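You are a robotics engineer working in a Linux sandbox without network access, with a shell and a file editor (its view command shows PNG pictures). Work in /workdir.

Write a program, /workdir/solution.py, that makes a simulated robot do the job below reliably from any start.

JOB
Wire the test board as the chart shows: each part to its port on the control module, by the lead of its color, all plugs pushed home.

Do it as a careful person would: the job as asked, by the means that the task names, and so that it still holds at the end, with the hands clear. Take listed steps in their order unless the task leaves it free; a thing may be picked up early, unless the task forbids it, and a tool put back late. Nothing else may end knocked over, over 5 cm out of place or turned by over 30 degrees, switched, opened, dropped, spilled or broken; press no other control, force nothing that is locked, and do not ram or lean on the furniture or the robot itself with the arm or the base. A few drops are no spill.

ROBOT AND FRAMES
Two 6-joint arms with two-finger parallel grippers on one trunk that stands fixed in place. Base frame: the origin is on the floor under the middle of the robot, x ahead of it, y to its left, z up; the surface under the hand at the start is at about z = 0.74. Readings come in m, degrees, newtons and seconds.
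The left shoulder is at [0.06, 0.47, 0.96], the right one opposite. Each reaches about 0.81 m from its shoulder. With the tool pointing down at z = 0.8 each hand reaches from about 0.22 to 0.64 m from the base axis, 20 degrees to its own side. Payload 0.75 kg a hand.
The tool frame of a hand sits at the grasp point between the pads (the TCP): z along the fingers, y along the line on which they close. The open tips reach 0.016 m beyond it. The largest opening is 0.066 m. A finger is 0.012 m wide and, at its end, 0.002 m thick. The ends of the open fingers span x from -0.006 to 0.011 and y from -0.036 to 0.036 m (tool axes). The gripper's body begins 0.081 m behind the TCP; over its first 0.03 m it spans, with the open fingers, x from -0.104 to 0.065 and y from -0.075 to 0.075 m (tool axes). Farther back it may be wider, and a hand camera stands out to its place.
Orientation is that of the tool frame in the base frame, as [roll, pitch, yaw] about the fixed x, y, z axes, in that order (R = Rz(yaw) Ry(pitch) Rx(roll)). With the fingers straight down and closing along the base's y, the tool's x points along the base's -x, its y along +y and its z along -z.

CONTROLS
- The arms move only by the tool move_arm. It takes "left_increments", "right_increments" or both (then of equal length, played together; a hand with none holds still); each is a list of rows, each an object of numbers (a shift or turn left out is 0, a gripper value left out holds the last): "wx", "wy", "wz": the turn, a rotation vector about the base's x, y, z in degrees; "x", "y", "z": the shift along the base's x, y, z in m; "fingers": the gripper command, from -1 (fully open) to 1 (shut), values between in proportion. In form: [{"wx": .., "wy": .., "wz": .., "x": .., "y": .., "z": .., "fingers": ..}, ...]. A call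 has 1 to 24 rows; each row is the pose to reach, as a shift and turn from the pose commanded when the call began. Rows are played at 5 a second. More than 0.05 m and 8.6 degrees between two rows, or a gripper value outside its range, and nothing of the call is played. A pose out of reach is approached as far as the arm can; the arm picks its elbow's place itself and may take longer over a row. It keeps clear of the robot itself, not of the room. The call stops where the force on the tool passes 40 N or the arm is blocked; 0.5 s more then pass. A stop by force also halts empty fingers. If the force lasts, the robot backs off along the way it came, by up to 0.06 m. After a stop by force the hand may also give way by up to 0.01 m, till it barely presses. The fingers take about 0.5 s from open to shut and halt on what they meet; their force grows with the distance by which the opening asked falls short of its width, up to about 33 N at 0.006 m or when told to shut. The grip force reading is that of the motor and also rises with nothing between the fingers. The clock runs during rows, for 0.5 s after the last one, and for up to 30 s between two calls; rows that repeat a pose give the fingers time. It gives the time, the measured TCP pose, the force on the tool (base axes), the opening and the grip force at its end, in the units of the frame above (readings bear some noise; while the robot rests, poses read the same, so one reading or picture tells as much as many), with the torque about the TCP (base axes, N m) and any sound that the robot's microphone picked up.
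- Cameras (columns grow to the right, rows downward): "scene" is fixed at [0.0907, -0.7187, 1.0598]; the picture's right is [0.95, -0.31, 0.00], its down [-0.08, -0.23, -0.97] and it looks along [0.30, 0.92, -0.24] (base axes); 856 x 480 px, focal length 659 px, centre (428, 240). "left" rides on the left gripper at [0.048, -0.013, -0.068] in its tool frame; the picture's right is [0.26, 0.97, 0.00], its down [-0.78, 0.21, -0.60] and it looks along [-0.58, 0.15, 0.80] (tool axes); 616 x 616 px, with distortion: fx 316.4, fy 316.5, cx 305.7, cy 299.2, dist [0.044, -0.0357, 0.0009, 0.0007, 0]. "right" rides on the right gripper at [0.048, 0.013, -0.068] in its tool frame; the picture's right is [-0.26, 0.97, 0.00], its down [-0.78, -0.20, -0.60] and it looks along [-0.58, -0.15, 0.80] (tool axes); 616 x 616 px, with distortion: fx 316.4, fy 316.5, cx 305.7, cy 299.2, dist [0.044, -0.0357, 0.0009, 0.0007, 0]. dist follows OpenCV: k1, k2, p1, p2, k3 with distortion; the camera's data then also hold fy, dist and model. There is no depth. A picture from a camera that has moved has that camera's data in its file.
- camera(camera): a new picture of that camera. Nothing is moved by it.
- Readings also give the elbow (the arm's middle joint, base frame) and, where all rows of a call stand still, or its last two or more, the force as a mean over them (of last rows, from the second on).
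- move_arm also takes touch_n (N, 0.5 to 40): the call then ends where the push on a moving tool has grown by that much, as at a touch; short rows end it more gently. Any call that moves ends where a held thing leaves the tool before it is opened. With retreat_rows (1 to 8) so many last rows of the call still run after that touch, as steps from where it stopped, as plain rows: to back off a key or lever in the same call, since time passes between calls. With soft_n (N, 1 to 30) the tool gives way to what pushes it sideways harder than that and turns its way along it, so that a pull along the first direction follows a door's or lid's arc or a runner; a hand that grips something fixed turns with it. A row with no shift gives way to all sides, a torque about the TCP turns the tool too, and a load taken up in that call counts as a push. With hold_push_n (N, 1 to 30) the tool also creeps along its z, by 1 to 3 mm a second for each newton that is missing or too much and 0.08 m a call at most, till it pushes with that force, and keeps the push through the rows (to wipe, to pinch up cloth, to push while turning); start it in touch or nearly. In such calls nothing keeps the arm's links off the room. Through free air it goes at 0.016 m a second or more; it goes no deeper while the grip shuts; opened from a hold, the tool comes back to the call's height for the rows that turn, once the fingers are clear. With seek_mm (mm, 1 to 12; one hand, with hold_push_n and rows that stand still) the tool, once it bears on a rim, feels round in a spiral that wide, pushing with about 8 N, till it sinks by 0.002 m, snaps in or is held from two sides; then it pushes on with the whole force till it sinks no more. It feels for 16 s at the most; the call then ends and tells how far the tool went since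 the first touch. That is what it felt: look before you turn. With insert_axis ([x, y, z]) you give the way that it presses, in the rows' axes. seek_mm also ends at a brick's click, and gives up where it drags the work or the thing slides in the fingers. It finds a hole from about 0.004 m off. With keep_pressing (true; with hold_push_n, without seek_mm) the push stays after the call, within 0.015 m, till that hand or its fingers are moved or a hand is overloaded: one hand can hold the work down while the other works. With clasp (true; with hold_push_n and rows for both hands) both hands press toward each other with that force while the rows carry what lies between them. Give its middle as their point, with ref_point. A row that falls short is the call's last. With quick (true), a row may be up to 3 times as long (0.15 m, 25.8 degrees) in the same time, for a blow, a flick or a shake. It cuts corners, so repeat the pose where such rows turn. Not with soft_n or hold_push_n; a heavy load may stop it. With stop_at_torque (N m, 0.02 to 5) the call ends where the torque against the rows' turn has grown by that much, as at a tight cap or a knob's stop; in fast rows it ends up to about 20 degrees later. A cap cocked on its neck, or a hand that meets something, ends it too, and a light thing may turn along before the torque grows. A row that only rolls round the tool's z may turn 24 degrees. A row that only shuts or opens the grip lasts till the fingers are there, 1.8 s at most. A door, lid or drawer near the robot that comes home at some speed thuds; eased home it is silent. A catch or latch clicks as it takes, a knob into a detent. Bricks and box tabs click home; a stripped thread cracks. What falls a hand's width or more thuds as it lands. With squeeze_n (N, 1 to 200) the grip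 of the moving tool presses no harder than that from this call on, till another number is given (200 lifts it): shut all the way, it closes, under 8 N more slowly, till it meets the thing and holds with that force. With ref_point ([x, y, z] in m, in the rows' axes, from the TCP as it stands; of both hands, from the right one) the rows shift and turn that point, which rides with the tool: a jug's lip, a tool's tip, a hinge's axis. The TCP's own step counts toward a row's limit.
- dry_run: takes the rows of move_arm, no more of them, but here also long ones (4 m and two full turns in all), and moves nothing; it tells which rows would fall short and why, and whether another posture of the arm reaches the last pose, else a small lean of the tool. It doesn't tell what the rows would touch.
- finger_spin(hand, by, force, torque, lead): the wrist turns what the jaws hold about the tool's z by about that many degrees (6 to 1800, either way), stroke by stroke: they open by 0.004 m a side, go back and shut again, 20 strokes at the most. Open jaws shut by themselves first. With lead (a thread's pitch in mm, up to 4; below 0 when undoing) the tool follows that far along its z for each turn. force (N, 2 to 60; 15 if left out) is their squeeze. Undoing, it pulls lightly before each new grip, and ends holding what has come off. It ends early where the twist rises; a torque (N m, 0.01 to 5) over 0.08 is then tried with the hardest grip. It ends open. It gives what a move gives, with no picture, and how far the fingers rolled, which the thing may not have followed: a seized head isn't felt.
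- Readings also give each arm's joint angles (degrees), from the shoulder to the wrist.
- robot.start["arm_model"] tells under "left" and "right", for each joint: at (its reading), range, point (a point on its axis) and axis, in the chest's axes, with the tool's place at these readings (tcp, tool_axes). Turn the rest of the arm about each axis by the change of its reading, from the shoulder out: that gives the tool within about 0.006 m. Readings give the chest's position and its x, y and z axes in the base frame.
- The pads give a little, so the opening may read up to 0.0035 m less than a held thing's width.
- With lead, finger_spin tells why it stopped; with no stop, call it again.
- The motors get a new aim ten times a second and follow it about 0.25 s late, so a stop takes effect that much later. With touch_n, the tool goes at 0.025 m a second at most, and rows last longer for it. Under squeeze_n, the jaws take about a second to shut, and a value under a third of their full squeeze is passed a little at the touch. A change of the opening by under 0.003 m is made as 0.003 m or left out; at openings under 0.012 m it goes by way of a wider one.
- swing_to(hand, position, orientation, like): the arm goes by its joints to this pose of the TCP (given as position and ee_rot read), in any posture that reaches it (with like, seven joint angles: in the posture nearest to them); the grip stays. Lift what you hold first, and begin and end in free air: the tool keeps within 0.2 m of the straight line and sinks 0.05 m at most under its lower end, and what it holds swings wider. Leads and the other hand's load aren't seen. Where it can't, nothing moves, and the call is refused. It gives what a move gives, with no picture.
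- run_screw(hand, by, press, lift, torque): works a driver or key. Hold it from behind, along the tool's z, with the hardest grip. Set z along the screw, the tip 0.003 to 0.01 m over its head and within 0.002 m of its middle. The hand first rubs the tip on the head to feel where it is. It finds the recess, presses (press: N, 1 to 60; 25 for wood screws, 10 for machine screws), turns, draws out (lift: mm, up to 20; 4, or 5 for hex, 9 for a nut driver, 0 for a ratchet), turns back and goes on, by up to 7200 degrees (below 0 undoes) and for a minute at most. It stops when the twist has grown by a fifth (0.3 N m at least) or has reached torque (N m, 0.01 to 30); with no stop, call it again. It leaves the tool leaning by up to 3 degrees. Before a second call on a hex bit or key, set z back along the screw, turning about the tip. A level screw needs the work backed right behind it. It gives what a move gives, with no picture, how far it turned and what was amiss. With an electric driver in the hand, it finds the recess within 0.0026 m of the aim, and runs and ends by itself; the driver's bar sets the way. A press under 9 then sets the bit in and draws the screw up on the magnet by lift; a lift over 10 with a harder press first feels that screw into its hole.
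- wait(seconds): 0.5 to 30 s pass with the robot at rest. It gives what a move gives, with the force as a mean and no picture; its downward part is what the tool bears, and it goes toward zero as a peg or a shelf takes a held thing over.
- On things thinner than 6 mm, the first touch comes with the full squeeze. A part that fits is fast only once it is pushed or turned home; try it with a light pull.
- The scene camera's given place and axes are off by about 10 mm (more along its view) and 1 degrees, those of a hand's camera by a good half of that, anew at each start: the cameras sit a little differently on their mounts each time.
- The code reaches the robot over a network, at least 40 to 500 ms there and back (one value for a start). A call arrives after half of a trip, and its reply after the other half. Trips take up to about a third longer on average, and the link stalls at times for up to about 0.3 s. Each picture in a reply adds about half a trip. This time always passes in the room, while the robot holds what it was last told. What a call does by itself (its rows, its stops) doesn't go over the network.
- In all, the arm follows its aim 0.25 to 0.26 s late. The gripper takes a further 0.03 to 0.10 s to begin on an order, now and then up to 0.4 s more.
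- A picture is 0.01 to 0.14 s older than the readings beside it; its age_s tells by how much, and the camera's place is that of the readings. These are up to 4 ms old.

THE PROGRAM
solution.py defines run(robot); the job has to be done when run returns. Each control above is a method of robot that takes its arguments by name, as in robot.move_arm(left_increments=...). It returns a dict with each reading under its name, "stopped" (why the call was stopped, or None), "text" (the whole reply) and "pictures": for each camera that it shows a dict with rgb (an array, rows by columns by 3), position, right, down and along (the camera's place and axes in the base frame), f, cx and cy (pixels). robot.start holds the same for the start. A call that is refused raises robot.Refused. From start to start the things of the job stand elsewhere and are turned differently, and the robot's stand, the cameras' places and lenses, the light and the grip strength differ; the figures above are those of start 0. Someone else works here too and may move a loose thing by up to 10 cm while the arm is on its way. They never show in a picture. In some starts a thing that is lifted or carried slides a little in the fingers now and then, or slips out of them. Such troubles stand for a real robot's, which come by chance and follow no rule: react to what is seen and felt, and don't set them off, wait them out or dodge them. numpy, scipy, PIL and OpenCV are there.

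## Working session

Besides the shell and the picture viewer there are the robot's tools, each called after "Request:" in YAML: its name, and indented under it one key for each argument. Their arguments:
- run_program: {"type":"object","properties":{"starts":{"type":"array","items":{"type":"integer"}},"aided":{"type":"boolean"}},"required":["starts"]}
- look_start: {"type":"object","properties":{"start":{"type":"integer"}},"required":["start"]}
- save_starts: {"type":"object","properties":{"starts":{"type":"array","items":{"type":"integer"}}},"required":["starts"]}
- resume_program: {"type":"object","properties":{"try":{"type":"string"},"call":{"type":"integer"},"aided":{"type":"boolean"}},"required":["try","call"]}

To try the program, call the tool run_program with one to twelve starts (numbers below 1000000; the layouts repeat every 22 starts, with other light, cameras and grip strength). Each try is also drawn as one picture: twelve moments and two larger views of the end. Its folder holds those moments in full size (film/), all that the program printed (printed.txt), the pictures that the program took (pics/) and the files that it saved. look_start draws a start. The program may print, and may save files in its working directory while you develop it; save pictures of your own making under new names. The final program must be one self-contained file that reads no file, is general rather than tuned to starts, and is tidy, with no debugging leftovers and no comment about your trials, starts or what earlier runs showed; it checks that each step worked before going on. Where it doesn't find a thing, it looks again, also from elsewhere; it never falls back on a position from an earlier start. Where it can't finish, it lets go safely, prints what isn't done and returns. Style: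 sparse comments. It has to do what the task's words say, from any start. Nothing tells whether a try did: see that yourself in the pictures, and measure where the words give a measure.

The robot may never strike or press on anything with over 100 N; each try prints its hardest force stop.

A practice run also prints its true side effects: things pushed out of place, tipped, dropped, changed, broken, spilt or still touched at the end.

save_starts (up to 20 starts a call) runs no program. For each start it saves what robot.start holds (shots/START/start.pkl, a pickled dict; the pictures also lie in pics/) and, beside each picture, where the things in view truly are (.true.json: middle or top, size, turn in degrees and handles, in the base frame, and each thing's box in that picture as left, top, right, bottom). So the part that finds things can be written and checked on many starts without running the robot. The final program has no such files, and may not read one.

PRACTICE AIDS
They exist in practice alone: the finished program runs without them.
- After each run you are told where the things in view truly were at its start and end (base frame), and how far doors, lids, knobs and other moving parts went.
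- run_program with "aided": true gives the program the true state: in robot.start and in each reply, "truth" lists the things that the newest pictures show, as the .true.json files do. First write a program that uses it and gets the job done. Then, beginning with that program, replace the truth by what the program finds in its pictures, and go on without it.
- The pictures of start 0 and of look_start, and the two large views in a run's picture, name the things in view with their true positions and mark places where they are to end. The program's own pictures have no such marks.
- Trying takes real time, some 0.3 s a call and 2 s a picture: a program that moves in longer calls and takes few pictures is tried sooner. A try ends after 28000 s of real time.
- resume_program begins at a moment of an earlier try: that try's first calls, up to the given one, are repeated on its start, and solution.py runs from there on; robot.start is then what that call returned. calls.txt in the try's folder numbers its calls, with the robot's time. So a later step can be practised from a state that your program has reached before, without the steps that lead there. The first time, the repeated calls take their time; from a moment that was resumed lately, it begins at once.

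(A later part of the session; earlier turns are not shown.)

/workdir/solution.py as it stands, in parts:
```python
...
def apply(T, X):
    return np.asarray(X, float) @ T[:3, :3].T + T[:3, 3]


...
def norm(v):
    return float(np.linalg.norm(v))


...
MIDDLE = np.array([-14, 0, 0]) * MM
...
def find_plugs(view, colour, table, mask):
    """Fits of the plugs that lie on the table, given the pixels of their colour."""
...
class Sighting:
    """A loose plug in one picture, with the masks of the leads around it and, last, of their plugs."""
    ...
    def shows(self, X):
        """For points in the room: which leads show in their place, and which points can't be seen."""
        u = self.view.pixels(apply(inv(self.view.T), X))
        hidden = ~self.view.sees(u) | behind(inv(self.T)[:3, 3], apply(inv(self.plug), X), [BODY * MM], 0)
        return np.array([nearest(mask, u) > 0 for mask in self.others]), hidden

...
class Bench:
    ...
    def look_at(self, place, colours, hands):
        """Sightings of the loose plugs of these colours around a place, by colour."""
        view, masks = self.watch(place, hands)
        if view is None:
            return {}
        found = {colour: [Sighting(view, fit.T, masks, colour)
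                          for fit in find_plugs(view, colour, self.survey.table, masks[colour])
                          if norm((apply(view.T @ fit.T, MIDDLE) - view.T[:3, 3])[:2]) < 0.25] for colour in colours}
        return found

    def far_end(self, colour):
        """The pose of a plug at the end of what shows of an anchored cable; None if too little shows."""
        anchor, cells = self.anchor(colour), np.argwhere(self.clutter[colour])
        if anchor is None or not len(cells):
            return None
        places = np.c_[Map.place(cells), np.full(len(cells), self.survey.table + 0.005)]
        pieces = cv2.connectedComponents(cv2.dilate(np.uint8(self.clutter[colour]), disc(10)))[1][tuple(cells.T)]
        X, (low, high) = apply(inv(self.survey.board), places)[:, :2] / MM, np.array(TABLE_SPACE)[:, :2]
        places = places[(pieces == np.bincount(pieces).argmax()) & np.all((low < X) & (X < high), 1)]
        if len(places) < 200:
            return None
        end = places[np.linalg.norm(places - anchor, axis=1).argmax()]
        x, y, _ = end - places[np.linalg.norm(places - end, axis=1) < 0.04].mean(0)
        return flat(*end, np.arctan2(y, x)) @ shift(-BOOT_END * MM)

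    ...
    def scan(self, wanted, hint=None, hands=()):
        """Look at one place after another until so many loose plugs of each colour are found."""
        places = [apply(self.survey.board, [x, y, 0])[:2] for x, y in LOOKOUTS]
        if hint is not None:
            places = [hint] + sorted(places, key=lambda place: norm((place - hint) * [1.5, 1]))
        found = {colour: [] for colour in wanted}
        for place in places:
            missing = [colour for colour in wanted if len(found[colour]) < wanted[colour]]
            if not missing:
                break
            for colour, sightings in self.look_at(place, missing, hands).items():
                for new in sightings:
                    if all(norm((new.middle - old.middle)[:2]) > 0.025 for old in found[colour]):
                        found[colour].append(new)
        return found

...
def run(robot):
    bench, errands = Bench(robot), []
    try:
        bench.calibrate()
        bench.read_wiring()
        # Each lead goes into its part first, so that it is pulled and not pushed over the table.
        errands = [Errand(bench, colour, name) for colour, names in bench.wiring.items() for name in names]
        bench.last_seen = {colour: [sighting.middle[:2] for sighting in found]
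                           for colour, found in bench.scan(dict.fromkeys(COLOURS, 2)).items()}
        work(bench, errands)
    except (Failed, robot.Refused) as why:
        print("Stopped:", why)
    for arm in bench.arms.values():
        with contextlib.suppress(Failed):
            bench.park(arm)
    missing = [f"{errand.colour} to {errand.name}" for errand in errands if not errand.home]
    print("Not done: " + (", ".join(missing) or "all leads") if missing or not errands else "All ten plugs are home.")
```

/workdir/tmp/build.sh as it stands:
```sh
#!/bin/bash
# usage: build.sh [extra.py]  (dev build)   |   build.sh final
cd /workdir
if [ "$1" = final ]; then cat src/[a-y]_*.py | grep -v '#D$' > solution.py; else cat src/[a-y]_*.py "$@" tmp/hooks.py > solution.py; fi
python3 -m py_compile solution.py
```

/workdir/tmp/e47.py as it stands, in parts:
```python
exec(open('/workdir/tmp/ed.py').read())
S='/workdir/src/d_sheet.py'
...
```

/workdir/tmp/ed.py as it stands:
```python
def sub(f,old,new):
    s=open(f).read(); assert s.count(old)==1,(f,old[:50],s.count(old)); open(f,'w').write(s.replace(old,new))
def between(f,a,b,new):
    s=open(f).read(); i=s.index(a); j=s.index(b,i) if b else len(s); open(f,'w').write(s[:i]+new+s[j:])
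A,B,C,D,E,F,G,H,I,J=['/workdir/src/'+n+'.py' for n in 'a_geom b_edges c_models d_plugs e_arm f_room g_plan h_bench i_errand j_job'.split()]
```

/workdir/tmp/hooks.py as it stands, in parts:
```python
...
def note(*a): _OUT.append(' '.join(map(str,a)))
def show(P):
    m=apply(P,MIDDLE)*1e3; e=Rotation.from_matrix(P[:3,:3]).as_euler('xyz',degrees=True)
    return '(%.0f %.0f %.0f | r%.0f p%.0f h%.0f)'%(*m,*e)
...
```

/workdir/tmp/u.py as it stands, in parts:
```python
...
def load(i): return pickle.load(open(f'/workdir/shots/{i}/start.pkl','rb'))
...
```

```bash
cd /workdir && cat > tmp/e48.py <<'EOF'
exec(open('/workdir/tmp/ed.py').read())
between(H,'        found = {colour: [Sighting(view, fit.T, masks, colour)','    def far_end','''        return {colour: [Sighting(view, fit.T, masks, colour)
                         for fit in find_plugs(view, colour, self.survey.table, masks[colour])
                         if norm((apply(view.T @ fit.T, MIDDLE) - view.T[:3, 3])[:2]) < 0.25] for colour in colours}

''')
sub(H,'''                for new in sightings:
''','''                note("   sees", colour, [show(s.plug) for s in sightings])  #D
                for new in sightings:
''')
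sub(J,'''    print("Not done: " + (", ".join(missing) or "all leads") if missing or not errands else "All ten plugs are home.")''',
'''    if errands and not missing:
        print("All ten plugs are home.")
    else:
        print("Not done:", ", ".join(missing) or "all leads")''')
s=open(A).read()
open(A,'w').write('''"""Wires the test board as its chart shows. The board, the chart and the plugs are found with the hand cameras."""

'''+s)
EOF
python3 tmp/e48.py && tmp/build.sh final && python3 tmp/unused.py | grep -v '\[\]' ; head -8 solution.py; tail -28 solution.py; grep -n '#' solution.py | grep -v '# -----' | grep -v '^[0-9]*:[.#]\{6\} '; cp -r src old/src_033; cp solution.py old/final_033.py
```

```text
unused top ['run']
unused attrs set()
"""Wires the test board as its chart shows. The board, the chart and the plugs are found with the hand cameras."""

import contextlib
import copy
import itertools

import cv2
import numpy as np
            attend(bench, errand)
        put_in = [errand for errand in errands if errand.name in bench.seated]
        put_in.sort(key=lambda errand: -SOCKETS[errand.name])
        pushed = [errand.name for errand in put_in if errand.inspect()]
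        if not pushed and (len(put_in) == len(errands) or bench.out_of_time):
            return


def run(robot):
    bench, errands = Bench(robot), []
    try:
        bench.calibrate()
        bench.read_wiring()
        # Each lead goes into its part first, so that it is pulled and not pushed over the table.
        errands = [Errand(bench, colour, name) for colour, names in bench.wiring.items() for name in names]
        bench.last_seen = {colour: [sighting.middle[:2] for sighting in found]
                           for colour, found in bench.scan(dict.fromkeys(COLOURS, 2)).items()}
        work(bench, errands)
    except (Failed, robot.Refused) as why:
        print("Stopped:", why)
    for arm in bench.arms.values():
        with contextlib.suppress(Failed):
            bench.park(arm)
    missing = [f"{errand.colour} to {errand.name}" for errand in errands if not errand.home]
    if errands and not missing:
        print("All ten plugs are home.")
    else:
        print("Not done:", ", ".join(missing) or "all leads")
335:# Its frame: origin in the mouth of port 3, x into the sockets, y to the left. Sizes in mm.
471:# A plug's frame: origin in the middle of its front face, x along its nose, z up. Sizes in mm.
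481:SEEMS_NEARER = {"blue": 1.4, "white": 0.7, "yellow": 0.3}  # Against the dark fingers, these colours look larger.
752:# It leans behind the board. Its rows are in the order of the parts, each with a drawn lead and a port's number.
754:COLOURS = ("green", "blue", "white", "red", "yellow")  # The order of work: as a rule, from the board outward.
779:    shapes = np.reshape([c == "#" for c in NUMERALS if c in "#."], (9, 5, 6))
1054:TRAIL = np.array([-0.14, 0, 0])  # About here, behind a plug that is moved, its cable stays put.
1498:           (120, 0, 60, 15), (120, 0, 56, 3))  # yaw, pitch, roll, height
1594:        if short > 0.003:  # The fingers can't shut while they lean on the table.
2068:        # Each lead goes into its part first, so that it is pulled and not pushed over the table.
```

Request:
run_program:
  starts: [122,123,124,125,126,127,128,129,130,131,132,133]
  aided: false

```text
start 122: the program ran to its end; ended at 632 s after 351 calls; force stops 0; side effects: none; picture: runs/033_start122/film.png
truly, at the start (base frame, m): yellow lead middle [0.312, 0.194, 0.743]; yellow plug middle [0.315, 0.401, 0.748], turned -3.0 degrees; yellow plug middle [0.314, -0.012, 0.748], turned 180.0 degrees; red lead middle [0.332, 0.061, 0.743]; red plug middle [0.332, 0.267, 0.748], turned -1.0 degrees; red plug middle [0.334, -0.145, 0.748], turned -180.0 degrees; white lead middle [0.388, 0.106, 0.743]; white plug middle [0.389, 0.312, 0.748], turned 0.0 degrees; white plug middle [0.387, -0.1, 0.748], turned 180.0 degrees; blue lead middle [0.445, 0.174, 0.743]; blue plug middle [0.457, 0.379, 0.748], turned -3.0 degrees; blue plug middle [0.429, -0.032, 0.748], turned 174.0 degrees; green lead middle [0.462, 0.096, 0.743]; green plug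 middle [0.477, 0.302, 0.748], turned -5.0 degrees; green plug middle [0.437, -0.108, 0.748], turned 167.0 degrees; thumb nut middle [0.56, 0.591, 0.864], turned -90.0 degrees
truly, at the end (base frame, m): yellow lead middle [0.431, -0.001, 0.76]; yellow plug middle [0.54, 0.04, 0.779], turned -89.0 degrees; yellow plug middle [0.54, -0.026, 0.78], turned -88.0 degrees; red lead middle [0.445, 0.235, 0.764]; red plug middle [0.541, 0.345, 0.78], turned -89.0 degrees; red plug middle [0.541, 0.12, 0.78], turned -90.0 degrees; white lead middle [0.447, -0.039, 0.76]; white plug middle [0.541, 0.08, 0.78], turned -90.0 degrees; white plug middle [0.541, -0.154, 0.78], turned -93.0 degrees; blue lead middle [0.443, 0.204, 0.76]; blue plug middle [0.541, 0.265, 0.78], turned -90.0 degrees; blue plug middle [0.541, 0.2, 0.78], turned -89.0 degrees; green lead middle [0.454, 0.045, 0.762]; green plug middle [0.541, 0.16, 0.78], turned -90.0 degrees; green plug middle [0.541, -0.09, 0.78], turned -91.0 degrees; thumb nut middle [0.56, 0.591, 0.864], turned -90.0 degrees
All ten plugs are home.

start 123: the program ran to its end; ended at 692 s after 374 calls; force stops 0; side effects: none; picture: runs/033_start123/film.png
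truly, at the start (base frame, m): yellow lead middle [0.298, -0.086, 0.743]; yellow plug middle [0.312, 0.117, 0.748], turned 6.0 degrees; yellow plug middle [0.265, -0.288, 0.748], turned 175.0 degrees; red lead middle [0.252, -0.016, 0.744]; red plug middle [0.219, 0.188, 0.748], turned 10.0 degrees; red plug middle [0.292, -0.218, 0.748], turned -166.0 degrees; white lead middle [0.295, 0.056, 0.744]; white plug middle [0.278, 0.261, 0.748], turned 4.0 degrees; white plug middle [0.308, -0.15, 0.748], turned 180.0 degrees; blue lead middle [0.352, 0.021, 0.743]; blue plug middle [0.324, 0.225, 0.748], turned 8.0 degrees; blue plug middle [0.373, -0.184, 0.748], turned -176.0 degrees; green lead middle [0.406, -0.065, 0.743]; green plug middle [0.433, 0.139, 0.748], turned -7.0 degrees; green plug middle [0.379, -0.269, 0.748], turned 171.0 degrees
truly, at the end (base frame, m): yellow lead middle [0.382, -0.1, 0.761]; yellow plug middle [0.491, -0.06, 0.78], turned -90.0 degrees; yellow plug middle [0.491, -0.125, 0.78], turned -89.0 degrees; red lead middle [0.394, 0.136, 0.765]; red plug middle [0.491, 0.245, 0.78], turned -90.0 degrees; red plug middle [0.491, 0.02, 0.78], turned -90.0 degrees; white lead middle [0.398, -0.141, 0.76]; white plug middle [0.491, -0.02, 0.78], turned -89.0 degrees; white plug middle [0.491, -0.255, 0.78], turned -90.0 degrees; blue lead middle [0.384, 0.133, 0.76]; blue plug middle [0.491, 0.165, 0.78], turned -90.0 degrees; blue plug middle [0.491, 0.1, 0.78], turned -90.0 degrees; green lead middle [0.402, -0.068, 0.758]; green plug middle [0.491, 0.06, 0.78], turned -90.0 degrees; green plug middle [0.491, -0.19, 0.78], turned -90.0 degrees; thumb nut middle [0.51, 0.491, 0.864], turned -90.0 degrees
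All ten plugs are home.

start 124: the program ran to its end; ended at 722 s after 378 calls; force stops 0; side effects: none; picture: runs/033_start124/film.png
truly, at the start (base frame, m): yellow lead middle [0.388, 0.261, 0.743]; yellow plug middle [0.358, 0.465, 0.748], turned 7.0 degrees; yellow plug middle [0.412, 0.056, 0.748], turned -175.0 degrees; red lead middle [0.405, 0.286, 0.745]; red plug middle [0.422, 0.484, 0.748], turned 14.0 degrees; red plug middle [0.32, 0.102, 0.748], turned 154.0 degrees; white lead middle [0.364, 0.188, 0.743]; white plug middle [0.312, 0.386, 0.748], turned 20.0 degrees; white plug middle [0.371, -0.016, 0.748], turned 173.0 degrees; blue lead middle [0.377, 0.121, 0.746]; blue plug middle [0.362, 0.325, 0.748], turned 2.0 degrees; blue plug middle [0.409, -0.083, 0.748], turned -170.0 degrees; green lead middle [0.45, 0.099, 0.743]; green plug middle [0.442, 0.305, 0.748], turned 2.0 degrees; green plug middle [0.458, -0.107, 0.748], turned -178.0 degrees; thumb nut middle [0.56, 0.641, 0.864], turned -90.0 degrees
truly, at the end (base frame, m): yellow lead middle [0.431, 0.056, 0.761]; yellow plug middle [0.541, 0.09, 0.78], turned -90.0 degrees; yellow plug middle [0.54, 0.025, 0.78], turned -91.0 degrees; red lead middle [0.454, 0.265, 0.758]; red plug middle [0.541, 0.395, 0.78], turned -89.0 degrees; red plug middle [0.541, 0.17, 0.78], turned -90.0 degrees; white lead middle [0.472, 0.045, 0.769]; white plug middle [0.541, 0.13, 0.78], turned -90.0 degrees; white plug middle [0.541, -0.104, 0.78], turned -92.0 degrees; blue lead middle [0.431, 0.285, 0.761]; blue plug middle [0.541, 0.315, 0.78], turned -91.0 degrees; blue plug middle [0.54, 0.25, 0.78], turned -88.0 degrees; green lead middle [0.452, 0.087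, 0.757]; green plug middle [0.541, 0.21, 0.78], turned -90.0 degrees; green plug middle [0.541, -0.04, 0.78], turned -91.0 degrees; thumb nut middle [0.56, 0.641, 0.864], turned -90.0 degrees
All ten plugs are home.

start 125: the program ran to its end; ended at 746 s after 376 calls; force stops 0; side effects: none; picture: runs/033_start125/film.png
truly, at the start (base frame, m): yellow lead middle [0.305, 0.001, 0.743]; yellow plug middle [0.292, 0.206, 0.748], turned 6.0 degrees; yellow plug middle [0.338, -0.199, 0.748], turned -158.0 degrees; red lead middle [0.329, 0.081, 0.743]; red plug middle [0.322, 0.287, 0.748], turned 2.0 degrees; red plug middle [0.342, -0.124, 0.748], turned -174.0 degrees; white lead middle [0.433, 0.14, 0.744]; white plug middle [0.48, 0.34, 0.748], turned -11.0 degrees; white plug middle [0.369, -0.056, 0.748], turned 158.0 degrees; blue lead middle [0.394, -0.018, 0.743]; blue plug middle [0.36, 0.186, 0.748], turned 9.0 degrees; blue plug middle [0.427, -0.221, 0.748], turned -171.0 degrees; green lead middle [0.456, 0.009, 0.744]; green plug middle [0.424, 0.212, 0.748], turned 8.0 degrees; green plug middle [0.477, -0.196, 0.748], turned -177.0 degrees
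truly, at the end (base frame, m): yellow lead middle [0.432, -0.052, 0.761]; yellow plug middle [0.541, -0.011, 0.78], turned -87.0 degrees; yellow plug middle [0.541, -0.075, 0.78], turned -90.0 degrees; red lead middle [0.444, 0.186, 0.765]; red plug middle [0.541, 0.295, 0.78], turned -90.0 degrees; red plug middle [0.541, 0.07, 0.78], turned -90.0 degrees; white lead middle [0.448, -0.093, 0.759]; white plug middle [0.541, 0.03, 0.78], turned -90.0 degrees; white plug middle [0.541, -0.205, 0.78], turned -90.0 degrees; blue lead middle [0.432, 0.181, 0.759]; blue plug middle [0.541, 0.215, 0.78], turned -91.0 degrees; blue plug middle [0.541, 0.15, 0.78], turned -89.0 degrees; green lead middle [0.453, -0.017, 0.758]; green plug middle [0.541, 0.11, 0.78], turned -90.0 degrees; green plug middle [0.541, -0.14, 0.78], turned -91.0 degrees; thumb nut middle [0.56, 0.541, 0.864], turned -90.0 degrees
All ten plugs are home.

start 126: the program ran to its end; ended at 1244 s after 624 calls; force stops 2, the hardest at 40 N; side effects: none; picture: runs/033_start126/film.png
truly, at the start (base frame, m): yellow lead middle [0.23, 0.217, 0.743]; yellow plug middle [0.218, 0.011, 0.748], turned 177.0 degrees; red lead middle [0.308, 0.239, 0.743]; red plug middle [0.32, 0.444, 0.748], turned -6.0 degrees; red plug middle [0.301, 0.034, 0.748], turned 177.0 degrees; white lead middle [0.286, 0.116, 0.744]; white plug middle [0.339, 0.315, 0.748], turned -21.0 degrees; white plug middle [0.253, -0.087, 0.748], turned 169.0 degrees; blue lead middle [0.35, 0.08, 0.743]; blue plug middle [0.378, 0.284, 0.748], turned -8.0 degrees; blue plug middle [0.323, -0.124, 0.748], turned 172.0 degrees; green lead middle [0.406, 0.182, 0.743]; green plug middle [0.387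, 0.387, 0.748], turned 5.0 degrees; green plug middle [0.424, -0.023, 0.748], turned -175.0 degrees; thumb nut middle [0.51, 0.641, 0.864], turned -90.0 degrees; scaled impeller middle [0.495, 0.55, 0.752], turned -70.0 degrees
truly, at the end (base frame, m): yellow lead middle [0.382, 0.051, 0.759]; yellow plug middle [0.491, 0.09, 0.779], turned -90.0 degrees; yellow plug middle [0.49, 0.025, 0.78], turned -89.0 degrees; red lead middle [0.395, 0.284, 0.763]; red plug middle [0.491, 0.395, 0.78], turned -90.0 degrees; red plug middle [0.491, 0.17, 0.78], turned -90.0 degrees; white lead middle [0.398, 0.01, 0.76]; white plug middle [0.491, 0.13, 0.78], turned -90.0 degrees; white plug middle [0.491, -0.105, 0.78], turned -91.0 degrees; blue lead middle [0.387, 0.284, 0.759]; blue plug middle [0.491, 0.25, 0.78], turned -92.0 degrees; blue plug middle [0.491, 0.315, 0.78], turned -89.0 degrees; green lead middle [0.403, 0.081, 0.759]; green plug middle [0.491, 0.21, 0.78], turned -91.0 degrees; green plug middle [0.491, -0.04, 0.78], turned -91.0 degrees; thumb nut middle [0.51, 0.641, 0.864], turned -90.0 degrees
All ten plugs are home.

start 127: the program ran to its end; ended at 847 s after 422 calls; force stops 0; side effects: none; picture: runs/033_start127/film.png
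truly, at the start (base frame, m): yellow lead middle [0.274, 0.097, 0.743]; yellow plug middle [0.275, 0.303, 0.748], turned 0.0 degrees; yellow plug middle [0.272, -0.109, 0.748], turned 180.0 degrees; red lead middle [0.347, 0.145, 0.743]; red plug middle [0.373, 0.35, 0.748], turned -7.0 degrees; red plug middle [0.322, -0.059, 0.748], turned 173.0 degrees; white lead middle [0.411, 0.18, 0.743]; white plug middle [0.412, 0.386, 0.748], turned 0.0 degrees; white plug middle [0.409, -0.026, 0.748], turned 180.0 degrees; blue lead middle [0.45, 0.04, 0.743]; blue plug middle [0.439, 0.245, 0.748], turned 3.0 degrees; blue plug middle [0.461, -0.166, 0.748], turned -177.0 degrees; green lead middle [0.471, 0.172, 0.743]; green plug middle [0.459, 0.378, 0.748], turned 4.0 degrees; green plug middle [0.484, -0.033, 0.748], turned -176.0 degrees; thumb nut middle [0.56, 0.591, 0.864], turned -90.0 degrees
truly, at the end (base frame, m): yellow lead middle [0.432, -0.001, 0.76]; yellow plug middle [0.541, 0.04, 0.779], turned -90.0 degrees; yellow plug middle [0.541, -0.025, 0.78], turned -90.0 degrees; red lead middle [0.445, 0.235, 0.764]; red plug middle [0.541, 0.345, 0.78], turned -89.0 degrees; red plug middle [0.541, 0.12, 0.78], turned -90.0 degrees; white lead middle [0.448, -0.04, 0.76]; white plug middle [0.541, 0.08, 0.78], turned -90.0 degrees; white plug middle [0.541, -0.155, 0.78], turned -90.0 degrees; blue lead middle [0.444, 0.202, 0.76]; blue plug middle [0.541, 0.265, 0.78], turned -90.0 degrees; blue plug middle [0.541, 0.2, 0.78], turned -90.0 degrees; green lead middle [0.454, 0.044, 0.762]; green plug middle [0.541, 0.16, 0.779], turned -91.0 degrees; green plug middle [0.541, -0.09, 0.78], turned -91.0 degrees; thumb nut middle [0.56, 0.591,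 0.864], turned -90.0 degrees
All ten plugs are home.

start 128: the program ran to its end; ended at 839 s after 442 calls; force stops 1, the hardest at 40 N; side effects: none; picture: runs/033_start128/film.png
truly, at the start (base frame, m): yellow lead middle [0.405, 0.149, 0.743]; yellow plug middle [0.405, 0.355, 0.748], turned -2.0 degrees; yellow plug middle [0.397, -0.057, 0.748], turned 173.0 degrees; red lead middle [0.349, 0.112, 0.743]; red plug middle [0.348, 0.318, 0.748], turned 0.0 degrees; red plug middle [0.349, -0.094, 0.748], turned -180.0 degrees; white lead middle [0.386, 0.008, 0.743]; white plug middle [0.389, 0.214, 0.748], turned 0.0 degrees; white plug middle [0.381, -0.198, 0.748], turned 179.0 degrees; blue lead middle [0.426, 0.09, 0.743]; blue plug middle [0.421, 0.296, 0.748], turned 3.0 degrees; blue plug middle [0.433, -0.116, 0.748], turned -175.0 degrees; green lead middle [0.464, 0.019, 0.743]; green plug middle [0.457, 0.225, 0.748], turned 2.0 degrees; green plug middle [0.47, -0.187, 0.748], turned -178.0 degrees; thumb nut middle [0.56, 0.541, 0.864], turned -90.0 degrees
truly, at the end (base frame, m): yellow lead middle [0.431, -0.052, 0.761]; yellow plug middle [0.541, -0.011, 0.78], turned -88.0 degrees; yellow plug middle [0.54, -0.075, 0.78], turned -88.0 degrees; red lead middle [0.445, 0.189, 0.765]; red plug middle [0.541, 0.295, 0.78], turned -89.0 degrees; red plug middle [0.541, 0.07, 0.78], turned -91.0 degrees; white lead middle [0.449, -0.094, 0.76]; white plug middle [0.541, 0.03, 0.78], turned -91.0 degrees; white plug middle [0.541, -0.205, 0.78], turned -91.0 degrees; blue lead middle [0.433, 0.174, 0.759]; blue plug middle [0.541, 0.215, 0.78], turned -91.0 degrees; blue plug middle [0.541, 0.149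, 0.78], turned -87.0 degrees; green lead middle [0.491, 0.022, 0.774]; green plug middle [0.541, 0.11, 0.78], turned -90.0 degrees; green plug middle [0.54, -0.139, 0.78], turned -93.0 degrees; thumb nut middle [0.56, 0.541, 0.864], turned -90.0 degrees
All ten plugs are home.

start 129: the program ran to its end; ended at 884 s after 445 calls; force stops 0; side effects: none; picture: runs/033_start129/film.png
truly, at the start (base frame, m): yellow lead middle [0.317, 0.012, 0.743]; yellow plug middle [0.289, 0.216, 0.748], turned 8.0 degrees; yellow plug middle [0.345, -0.192, 0.748], turned -172.0 degrees; red lead middle [0.372, -0.034, 0.743]; red plug middle [0.339, 0.169, 0.748], turned 9.0 degrees; red plug middle [0.404, -0.238, 0.748], turned -171.0 degrees; white lead middle [0.378, 0.108, 0.744]; white plug middle [0.387, 0.314, 0.748], turned -3.0 degrees; white plug middle [0.362, -0.097, 0.748], turned 173.0 degrees; blue lead middle [0.429, 0.125, 0.743]; blue plug middle [0.423, 0.331, 0.748], turned 2.0 degrees; blue plug middle [0.436, -0.081, 0.748], turned -178.0 degrees; green lead middle [0.482, 0.03, 0.743]; green plug middle [0.487, 0.236, 0.748], turned -2.0 degrees; green plug middle [0.476, -0.176, 0.748], turned 178.0 degrees
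truly, at the end (base frame, m): yellow lead middle [0.432, -0.051, 0.76]; yellow plug middle [0.541, -0.01, 0.78], turned -88.0 degrees; yellow plug middle [0.54, -0.075, 0.78], turned -88.0 degrees; red lead middle [0.444, 0.186, 0.765]; red plug middle [0.541, 0.295, 0.78], turned -90.0 degrees; red plug middle [0.541, 0.07, 0.78], turned -90.0 degrees; white lead middle [0.449, -0.095, 0.759]; white plug middle [0.541, 0.03, 0.78], turned -90.0 degrees; white plug middle [0.541, -0.204, 0.78], turned -91.0 degrees; blue lead middle [0.432, 0.179, 0.759]; blue plug middle [0.541, 0.215, 0.78], turned -91.0 degrees; blue plug middle [0.541, 0.15, 0.78], turned -88.0 degrees; green lead middle [0.49, 0.021, 0.773]; green plug middle [0.541, 0.11, 0.78], turned -89.0 degrees; green plug middle [0.541, -0.139, 0.78], turned -93.0 degrees; scaled impeller middle [0.545, 0.45, 0.752], turned -70.0 degrees
All ten plugs are home.

start 130: the program ran to its end; ended at 712 s after 385 calls; force stops 0; side effects: none; picture: runs/033_start130/film.png
truly, at the start (base frame, m): yellow lead middle [0.301, 0.044, 0.743]; yellow plug middle [0.303, 0.25, 0.748], turned -1.0 degrees; yellow plug middle [0.298, -0.162, 0.748], turned 179.0 degrees; red lead middle [0.324, 0.101, 0.743]; red plug middle [0.317, 0.307, 0.748], turned 2.0 degrees; red plug middle [0.32, -0.104, 0.748], turned 176.0 degrees; white lead middle [0.353, -0.025, 0.743]; white plug middle [0.361, 0.181, 0.748], turned -4.0 degrees; white plug middle [0.335, -0.23, 0.748], turned 171.0 degrees; blue lead middle [0.411, -0.016, 0.743]; blue plug middle [0.41, 0.19, 0.748], turned 0.0 degrees; blue plug middle [0.412, -0.222, 0.748], turned -180.0 degrees; green lead middle [0.48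, 0.156, 0.743]; green plug middle [0.475, 0.362, 0.748], turned 1.0 degrees; green plug middle [0.485, -0.049, 0.748], turned -178.0 degrees
truly, at the end (base frame, m): yellow lead middle [0.432, -0.054, 0.76]; yellow plug middle [0.54, -0.011, 0.78], turned -87.0 degrees; yellow plug middle [0.541, -0.075, 0.78], turned -89.0 degrees; red lead middle [0.444, 0.186, 0.765]; red plug middle [0.541, 0.295, 0.78], turned -90.0 degrees; red plug middle [0.541, 0.07, 0.78], turned -90.0 degrees; white lead middle [0.449, -0.095, 0.76]; white plug middle [0.541, 0.031, 0.78], turned -91.0 degrees; white plug middle [0.541, -0.205, 0.78], turned -91.0 degrees; blue lead middle [0.433, 0.178, 0.76]; blue plug middle [0.541, 0.215, 0.78], turned -90.0 degrees; blue plug middle [0.541, 0.15, 0.78], turned -88.0 degrees; green lead middle [0.452, -0.017, 0.759]; green plug middle [0.541, 0.11, 0.78], turned -90.0 degrees; green plug middle [0.541, -0.14, 0.78], turned -91.0 degrees; thumb nut middle [0.56, 0.541, 0.864], turned -90.0 degrees
All ten plugs are home.

start 131: the program ran to its end; ended at 784 s after 362 calls; force stops 0; side effects: none; picture: runs/033_start131/film.png
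truly, at the start (base frame, m): yellow lead middle [0.279, 0.239, 0.743]; yellow plug middle [0.312, 0.439, 0.748], turned -2.0 degrees; yellow plug middle [0.263, 0.039, 0.748], turned -170.0 degrees; red lead middle [0.271, 0.081, 0.744]; red plug middle [0.246, 0.285, 0.748], turned 13.0 degrees; red plug middle [0.278, -0.125, 0.748], turned -179.0 degrees; white lead middle [0.308, 0.181, 0.744]; white plug middle [0.262, 0.381, 0.748], turned 20.0 degrees; white plug middle [0.336, -0.022, 0.748], turned -172.0 degrees; blue lead middle [0.384, 0.286, 0.744]; blue plug middle [0.399, 0.492, 0.748], turned -4.0 degrees; blue plug middle [0.368, 0.081, 0.748], turned 174.0 degrees; green lead middle [0.379, 0.135, 0.743]; green plug middle [0.332, 0.336, 0.748], turned 13.0 degrees; green plug middle [0.425, -0.065, 0.748], turned -167.0 degrees; thumb nut middle [0.51, 0.641, 0.864], turned -90.0 degrees
truly, at the end (base frame, m): yellow lead middle [0.382, 0.051, 0.76]; yellow plug middle [0.491, 0.09, 0.78], turned -90.0 degrees; yellow plug middle [0.491, 0.025, 0.78], turned -89.0 degrees; red lead middle [0.394, 0.286, 0.764]; red plug middle [0.49, 0.17, 0.78], turned -90.0 degrees; white lead middle [0.396, 0.015, 0.759]; white plug middle [0.491, 0.13, 0.78], turned -90.0 degrees; white plug middle [0.49, -0.104, 0.78], turned -93.0 degrees; blue lead middle [0.392, 0.259, 0.758]; blue plug middle [0.491, 0.25, 0.78], turned -90.0 degrees; green lead middle [0.408, 0.099, 0.762]; green plug middle [0.491, 0.21, 0.78], turned -90.0 degrees; green plug middle [0.491, -0.04, 0.78], turned -91.0 degrees
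All ten plugs are home.

start 132: the program ran to its end; ended at 752 s after 360 calls; force stops 0; side effects: none; picture: runs/033_start132/film.png
truly, at the start (base frame, m): yellow lead middle [0.215, 0.031, 0.743]; yellow plug middle [0.212, 0.237, 0.748], turned 1.0 degrees; yellow plug middle [0.217, -0.175, 0.748], turned -179.0 degrees; red lead middle [0.318, 0.19, 0.743]; red plug middle [0.332, 0.396, 0.748], turned -3.0 degrees; red plug middle [0.308, -0.015, 0.748], turned 176.0 degrees; white lead middle [0.384, 0.036, 0.743]; white plug middle [0.42, 0.238, 0.748], turned -19.0 degrees; white plug middle [0.388, -0.168, 0.748], turned -176.0 degrees; blue lead middle [0.349, 0.033, 0.743]; blue plug middle [0.373, 0.237, 0.748], turned 0.0 degrees; blue plug middle [0.33, -0.172, 0.748], turned 179.0 degrees; green lead middle [0.407, 0.114, 0.743]; green plug middle [0.386, 0.319, 0.748], turned 6.0 degrees; green plug middle [0.428, -0.091, 0.748], turned -174.0 degrees; scaled impeller middle [0.495, 0.5, 0.752], turned -70.0 degrees
truly, at the end (base frame, m): yellow lead middle [0.382, -0.001, 0.76]; yellow plug middle [0.491, 0.04, 0.78], turned -90.0 degrees; yellow plug middle [0.491, -0.025, 0.78], turned -90.0 degrees; red lead middle [0.396, 0.235, 0.759]; red plug middle [0.491, 0.345, 0.78], turned -90.0 degrees; red plug middle [0.491, 0.12, 0.78], turned -90.0 degrees; white lead middle [0.401, -0.032, 0.76]; white plug middle [0.491, 0.08, 0.781], turned -90.0 degrees; white plug middle [0.491, -0.155, 0.78], turned -92.0 degrees; blue lead middle [0.382, 0.238, 0.761]; blue plug middle [0.491, 0.265, 0.78], turned -92.0 degrees; blue plug middle [0.491, 0.2, 0.78], turned -89.0 degrees; green lead middle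 [0.406, 0.025, 0.758]; green plug middle [0.491, 0.16, 0.78], turned -90.0 degrees; green plug middle [0.491, -0.09, 0.78], turned -91.0 degrees; thumb nut middle [0.51, 0.591, 0.864], turned -90.0 degrees
All ten plugs are home.

start 133: the program ran to its end; ended at 950 s after 456 calls; force stops 0; side effects: none; picture: runs/033_start133/film.png
truly, at the start (base frame, m): yellow lead middle [0.324, 0.208, 0.743]; yellow plug middle [0.344, 0.413, 0.748], turned -4.0 degrees; yellow plug middle [0.29, 0.005, 0.748], turned 168.0 degrees; red lead middle [0.309, 0.049, 0.745]; red plug middle [0.291, 0.254, 0.748], turned 12.0 degrees; red plug middle [0.302, -0.157, 0.748], turned 176.0 degrees; white lead middle [0.433, 0.205, 0.743]; white plug middle [0.485, 0.403, 0.748], turned -14.0 degrees; white plug middle [0.412, 0.004, 0.748], turned -176.0 degrees; blue lead middle [0.379, 0.054, 0.743]; blue plug middle [0.406, 0.258, 0.748], turned -6.0 degrees; blue plug middle [0.359, -0.151, 0.748], turned 173.0 degrees; green lead middle [0.429, 0.139, 0.745]; green plug middle [0.413, 0.345, 0.748], turned 1.0 degrees; green plug middle [0.454, -0.065, 0.748], turned -174.0 degrees
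truly, at the end (base frame, m): yellow lead middle [0.432, 0.0, 0.76]; yellow plug middle [0.541, 0.04, 0.78], turned -90.0 degrees; yellow plug middle [0.541, -0.025, 0.78], turned -89.0 degrees; red lead middle [0.444, 0.236, 0.766]; red plug middle [0.54, 0.345, 0.78], turned -90.0 degrees; red plug middle [0.541, 0.12, 0.78], turned -90.0 degrees; white lead middle [0.448, -0.037, 0.759]; white plug middle [0.541, 0.08, 0.78], turned -89.0 degrees; white plug middle [0.541, -0.155, 0.78], turned -90.0 degrees; blue lead middle [0.432, 0.237, 0.76]; blue plug middle [0.541, 0.265, 0.78], turned -91.0 degrees; blue plug middle [0.54, 0.2, 0.78], turned -89.0 degrees; green lead middle [0.457, 0.019, 0.76]; green plug middle [0.54, 0.161, 0.78], turned -91.0 degrees; green plug middle [0.541, -0.09, 0.78], turned -90.0 degrees; thumb nut middle [0.56, 0.591, 0.864], turned -90.0 degrees
All ten plugs are home.
```

```bash
cd /workdir && cmp solution.py old/final_033.py && echo same; ls runs/033_start131 runs/033_start131/film; ls runs/033_start131/pics | tail -24; head -5 runs/033_start131/calls.txt | cut -c1-300; tail -5 runs/033_start131/calls.txt | cut -c1-300
```

```text
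same
runs/033_start131:
calls.txt
film
film.png
pics
printed.txt
solution.py

runs/033_start131/film:
00_0s.png
01_38s.png
02_63s.png
03_103s.png
04_148s.png
05_184s.png
06_258s.png
07_323s.png
08_455s.png
09_630s.png
10_702s.png
11_784s.png
379_left.json
379_left.png
381_left.json
381_left.png
393_left.json
393_left.png
395_left.json
395_left.png
397_left.json
397_left.png
399_left.json
399_left.png
401_left.json
401_left.png
403_left.json
403_left.png
405_left.json
405_left.png
407_left.json
407_left.png
410_right.json
410_right.png
413_right.json
413_right.png
1 3.6 s move_arm
2 7.1 s move_arm
3 7.4 s camera
4 10.9 s move_arm
5 11.3 s camera
358 776.2 s move_arm
359 776.5 s camera
360 779.4 s move_arm
361 779.7 s camera
362 784.0 s move_arm
```

View /workdir/runs/033_start131/film.png

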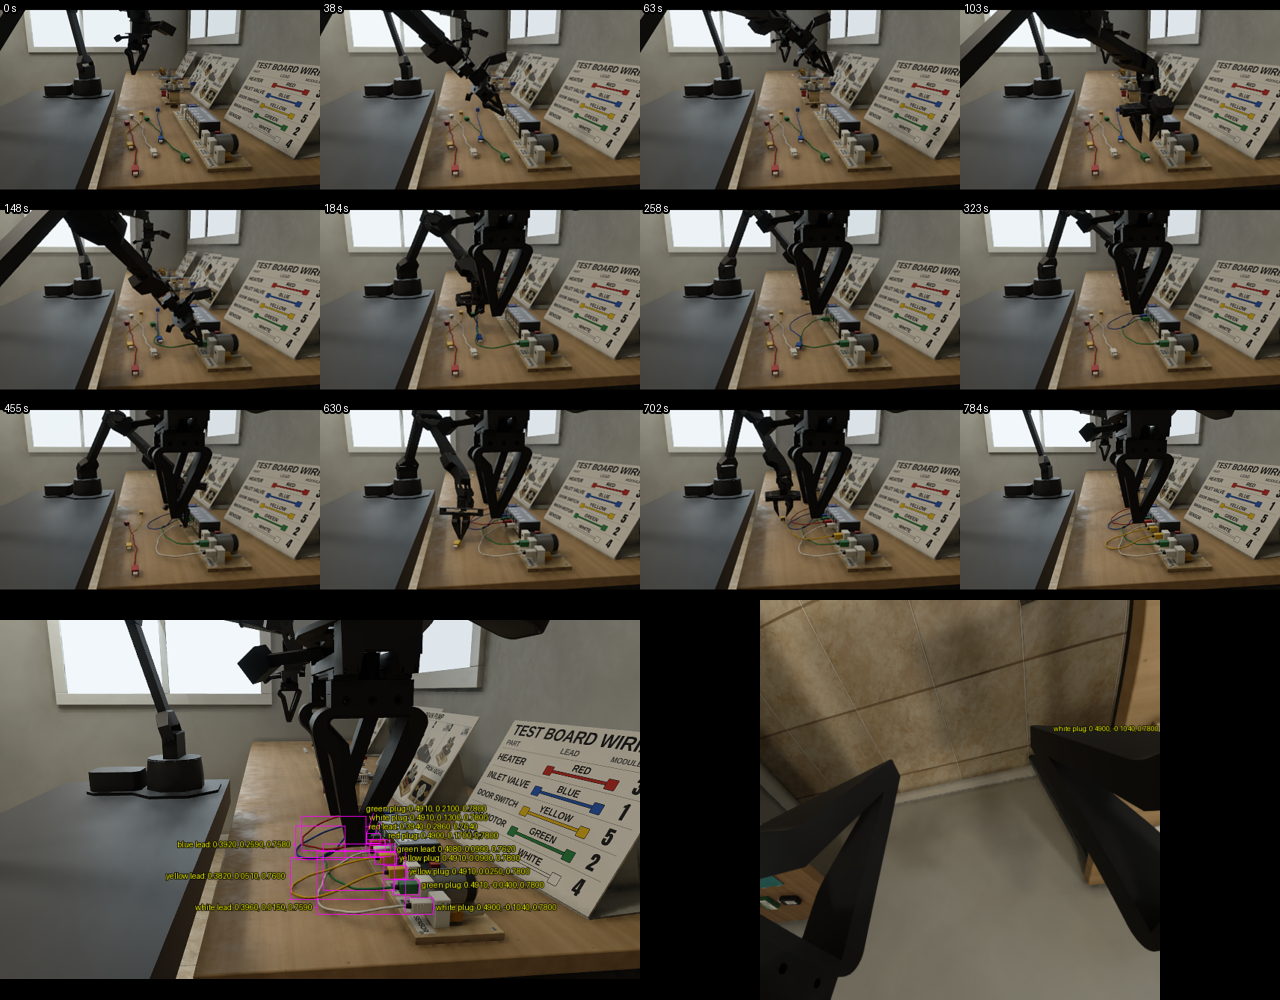

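```bash
cd /workdir && python3 - <<'EOF'
import cv2, numpy as np, glob
fs=sorted(glob.glob('runs/033_start131/pics/*.png'))[-10:]
print(fs)
ims=[cv2.imread(f)[60:460,110:510] for f in fs[:4]]
cv2.imwrite('tmp/v.png',np.vstack([np.hstack(ims[:2]),np.hstack(ims[2:])]))
EOF
for s in 122 123 124 125 126 127 128 129 130 131 132 133; do echo -n "$s: "; cut -d' ' -f4- runs/033_start$s/calls.txt | sort | uniq -c | tr '\n' ';' | cut -c1-400; echo; done; cat runs/033_start126/printed.txt
```

```text
['runs/033_start131/pics/393_left.png', 'runs/033_start131/pics/395_left.png', 'runs/033_start131/pics/397_left.png', 'runs/033_start131/pics/399_left.png', 'runs/033_start131/pics/401_left.png', 'runs/033_start131/pics/403_left.png', 'runs/033_start131/pics/405_left.png', 'runs/033_start131/pics/407_left.png', 'runs/033_start131/pics/410_right.png', 'runs/033_start131/pics/413_right.png']
122:      95 camera;    256 move_arm;

123:      99 camera;    275 move_arm;

124:     101 camera;    277 move_arm;

125:     101 camera;    275 move_arm;

126:     170 camera;    454 move_arm;

127:     115 camera;    307 move_arm;

128:     119 camera;    323 move_arm;

129:     116 camera;    329 move_arm;

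130:     105 camera;    280 move_arm;

131:     100 camera;    262 move_arm;

132:      98 camera;    262 move_arm;

133:     122 camera;    334 move_arm;

All ten plugs are home.
```

View /workdir/tmp/v.png

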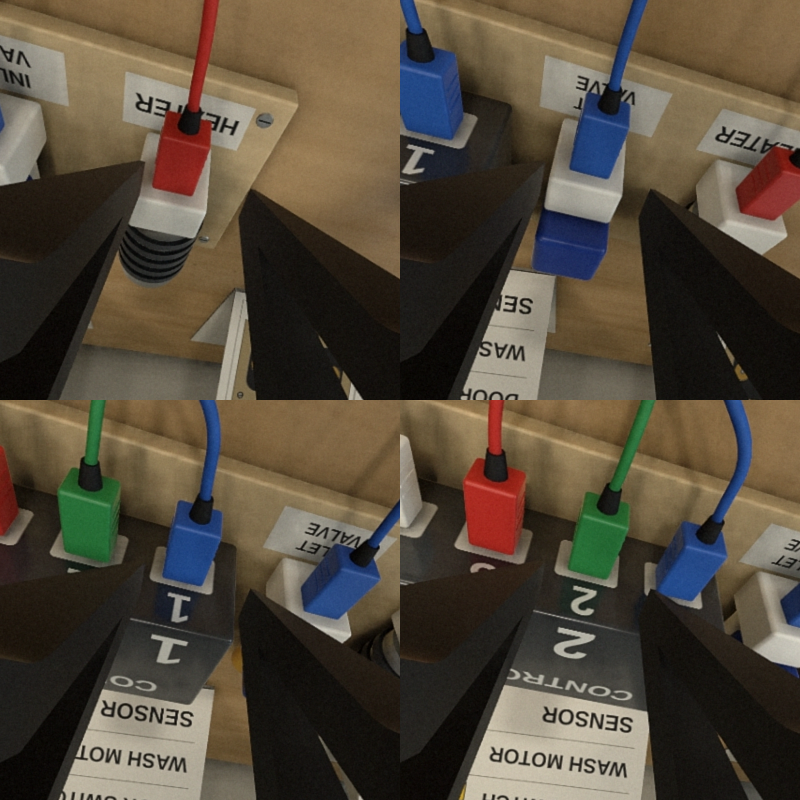

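```bash
cd /workdir; python3 - <<'EOF'
import cv2, numpy as np, glob, json
for s in (126,128):
    fs=sorted(glob.glob(f'runs/033_start{s}/pics/*.png'))
    print(s,len(fs))
print(open(fs[20][:-3]+'json').read()[:600])
EOF
```

```text
126 173
128 122
{"position": [0.4384, 0.0868, 0.8528], "right": [-0.9848, 0.051, -0.1663], "down": [-0.1085, 0.5668, 0.8167], "along": [0.136, 0.8222, -0.5526], "f": 316.4, "cx": 305.7, "cy": 299.2, "fy": 316.5, "dist": [0.044, -0.0357, 0.0009, 0.0007, 0], "model": "radial", "age_s": 0.034}
```

View /workdir/runs/033_start126/film.png

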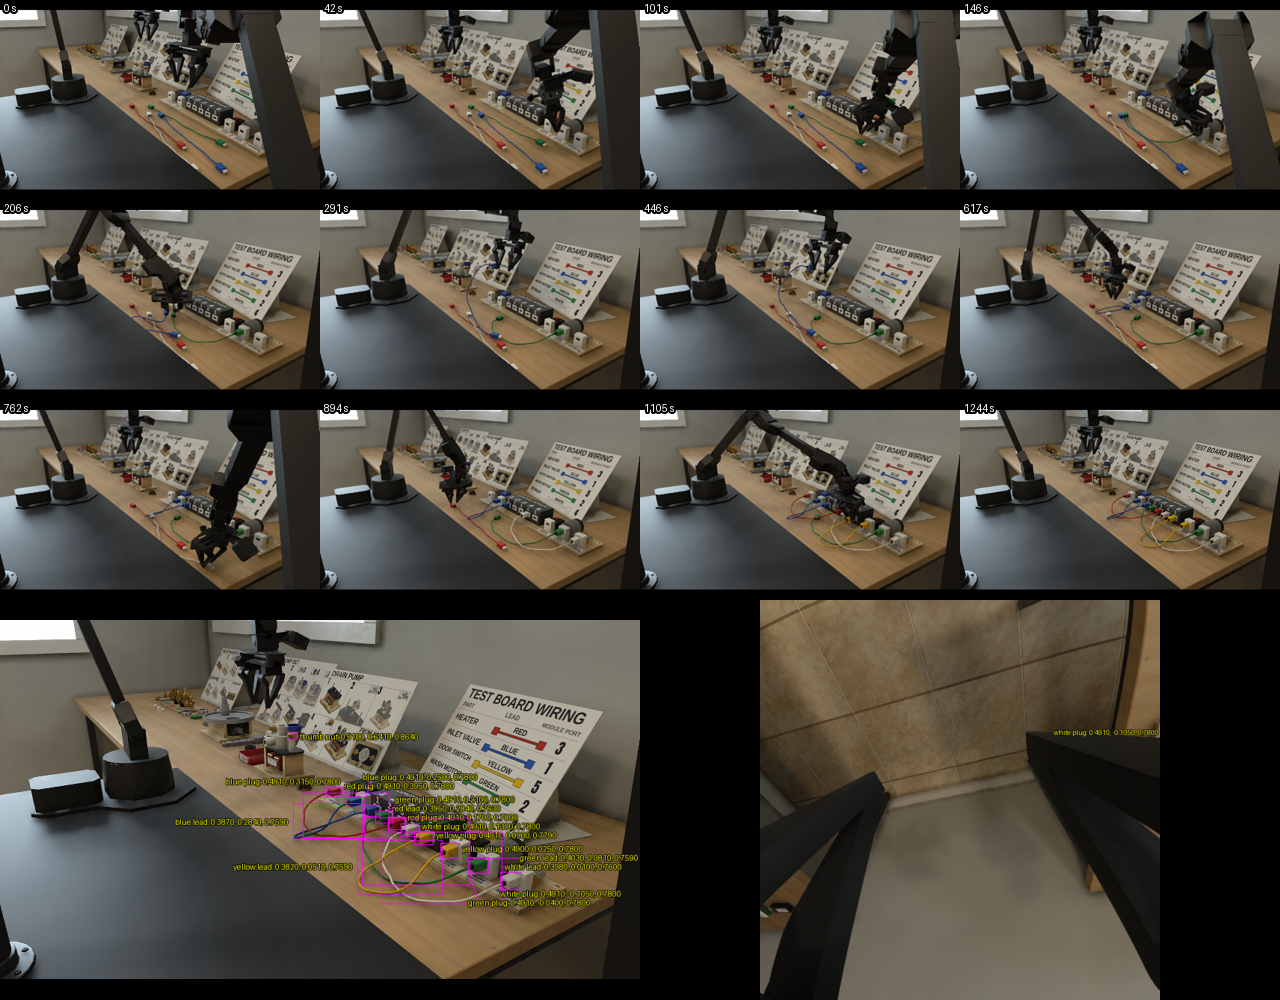

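```bash
cd /workdir && cat > tmp/sheet.py <<'EOF'
import sys, glob, cv2, numpy as np, json
run, a, b = sys.argv[1], int(sys.argv[2]), int(sys.argv[3])
cols = int(sys.argv[4]) if len(sys.argv) > 4 else 8
size = int(sys.argv[5]) if len(sys.argv) > 5 else 200
fs = sorted(glob.glob(f'/workdir/runs/{run}/pics/*.png'), key=lambda f: int(f.split('/')[-1].split('_')[0]))
ims = []
for f in fs:
    n = int(f.split('/')[-1].split('_')[0])
    if a <= n <= b:
        im = cv2.resize(cv2.imread(f), (size, size), interpolation=cv2.INTER_AREA)
        p = json.load(open(f[:-3] + 'json'))['position']
        cv2.putText(im, f'{n}{f.split("_")[-1][0]} z{p[2]*1000:.0f}', (2, 14), 0, 0.45, (0, 255, 255), 1)
        ims.append(im)
ims += [np.zeros_like(ims[0])] * (-len(ims) % cols)
cv2.imwrite('/workdir/tmp/v.png', np.vstack([np.hstack(ims[i:i + cols]) for i in range(0, len(ims), cols)]))
print(len(ims))
EOF
awk '$4=="camera"{printf "%s:%d ", $1,$2}' runs/033_start126/calls.txt | cut -c1-900; echo; ls runs/033_start126/pics/*.png | sed 's/.*\///; s/_.*//' | head -80 | tr '\n' ' '; python3 tmp/sheet.py 033_start126 85 300
```

```text
3:7 5:10 7:13 9:18 21:38 23:41 25:46 36:62 39:68 41:76 44:94 46:100 48:103 52:109 58:122 62:129 64:133 66:136 68:137 80:164 82:169 84:172 89:179 95:190 101:200 103:205 105:208 111:219 113:224 120:235 122:240 124:243 129:250 131:255 137:265 143:274 145:278 147:281 153:291 155:296 162:306 164:311 166:314 172:324 174:328 176:330 181:337 183:341 185:343 187:346 198:371 205:383 207:389 214:401 216:405 218:408 223:415 228:425 234:435 236:446 238:452 240:462 242:470 244:479 246:481 251:488 256:501 260:509 262:514 264:517 268:523 270:526 272:529 274:531 285:555 287:557 290:565 292:567 295:574 297:579 299:585 318:618 320:623 322:629 331:646 333:650 335:653 339:658 341:663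 343:666 345:668 358:697 361:707 363:711 367:717 375:736 377:743 379:746 383:752 388:765 392:776 394:783 396:786 400:792 402:798 404:801 406:804 419:833 421:840 423:843 427:849 429:855 431:858 433:860 444:884 446:891 448:893 452:

000 000 000 004 006 009 011 026 029 032 045 050 053 057 060 062 067 075 080 082 084 087 102 104 106 112 119 126 128 131 138 140 148 150 153 158 160 167 174 176 178 185 187 194 197 199 206 208 210 215 218 220 222 234 242 244 252 254 256 261 267 273 276 278 280 283 285 287 292 298 302 304 306 311 313 315 317 329 331 334 56
```

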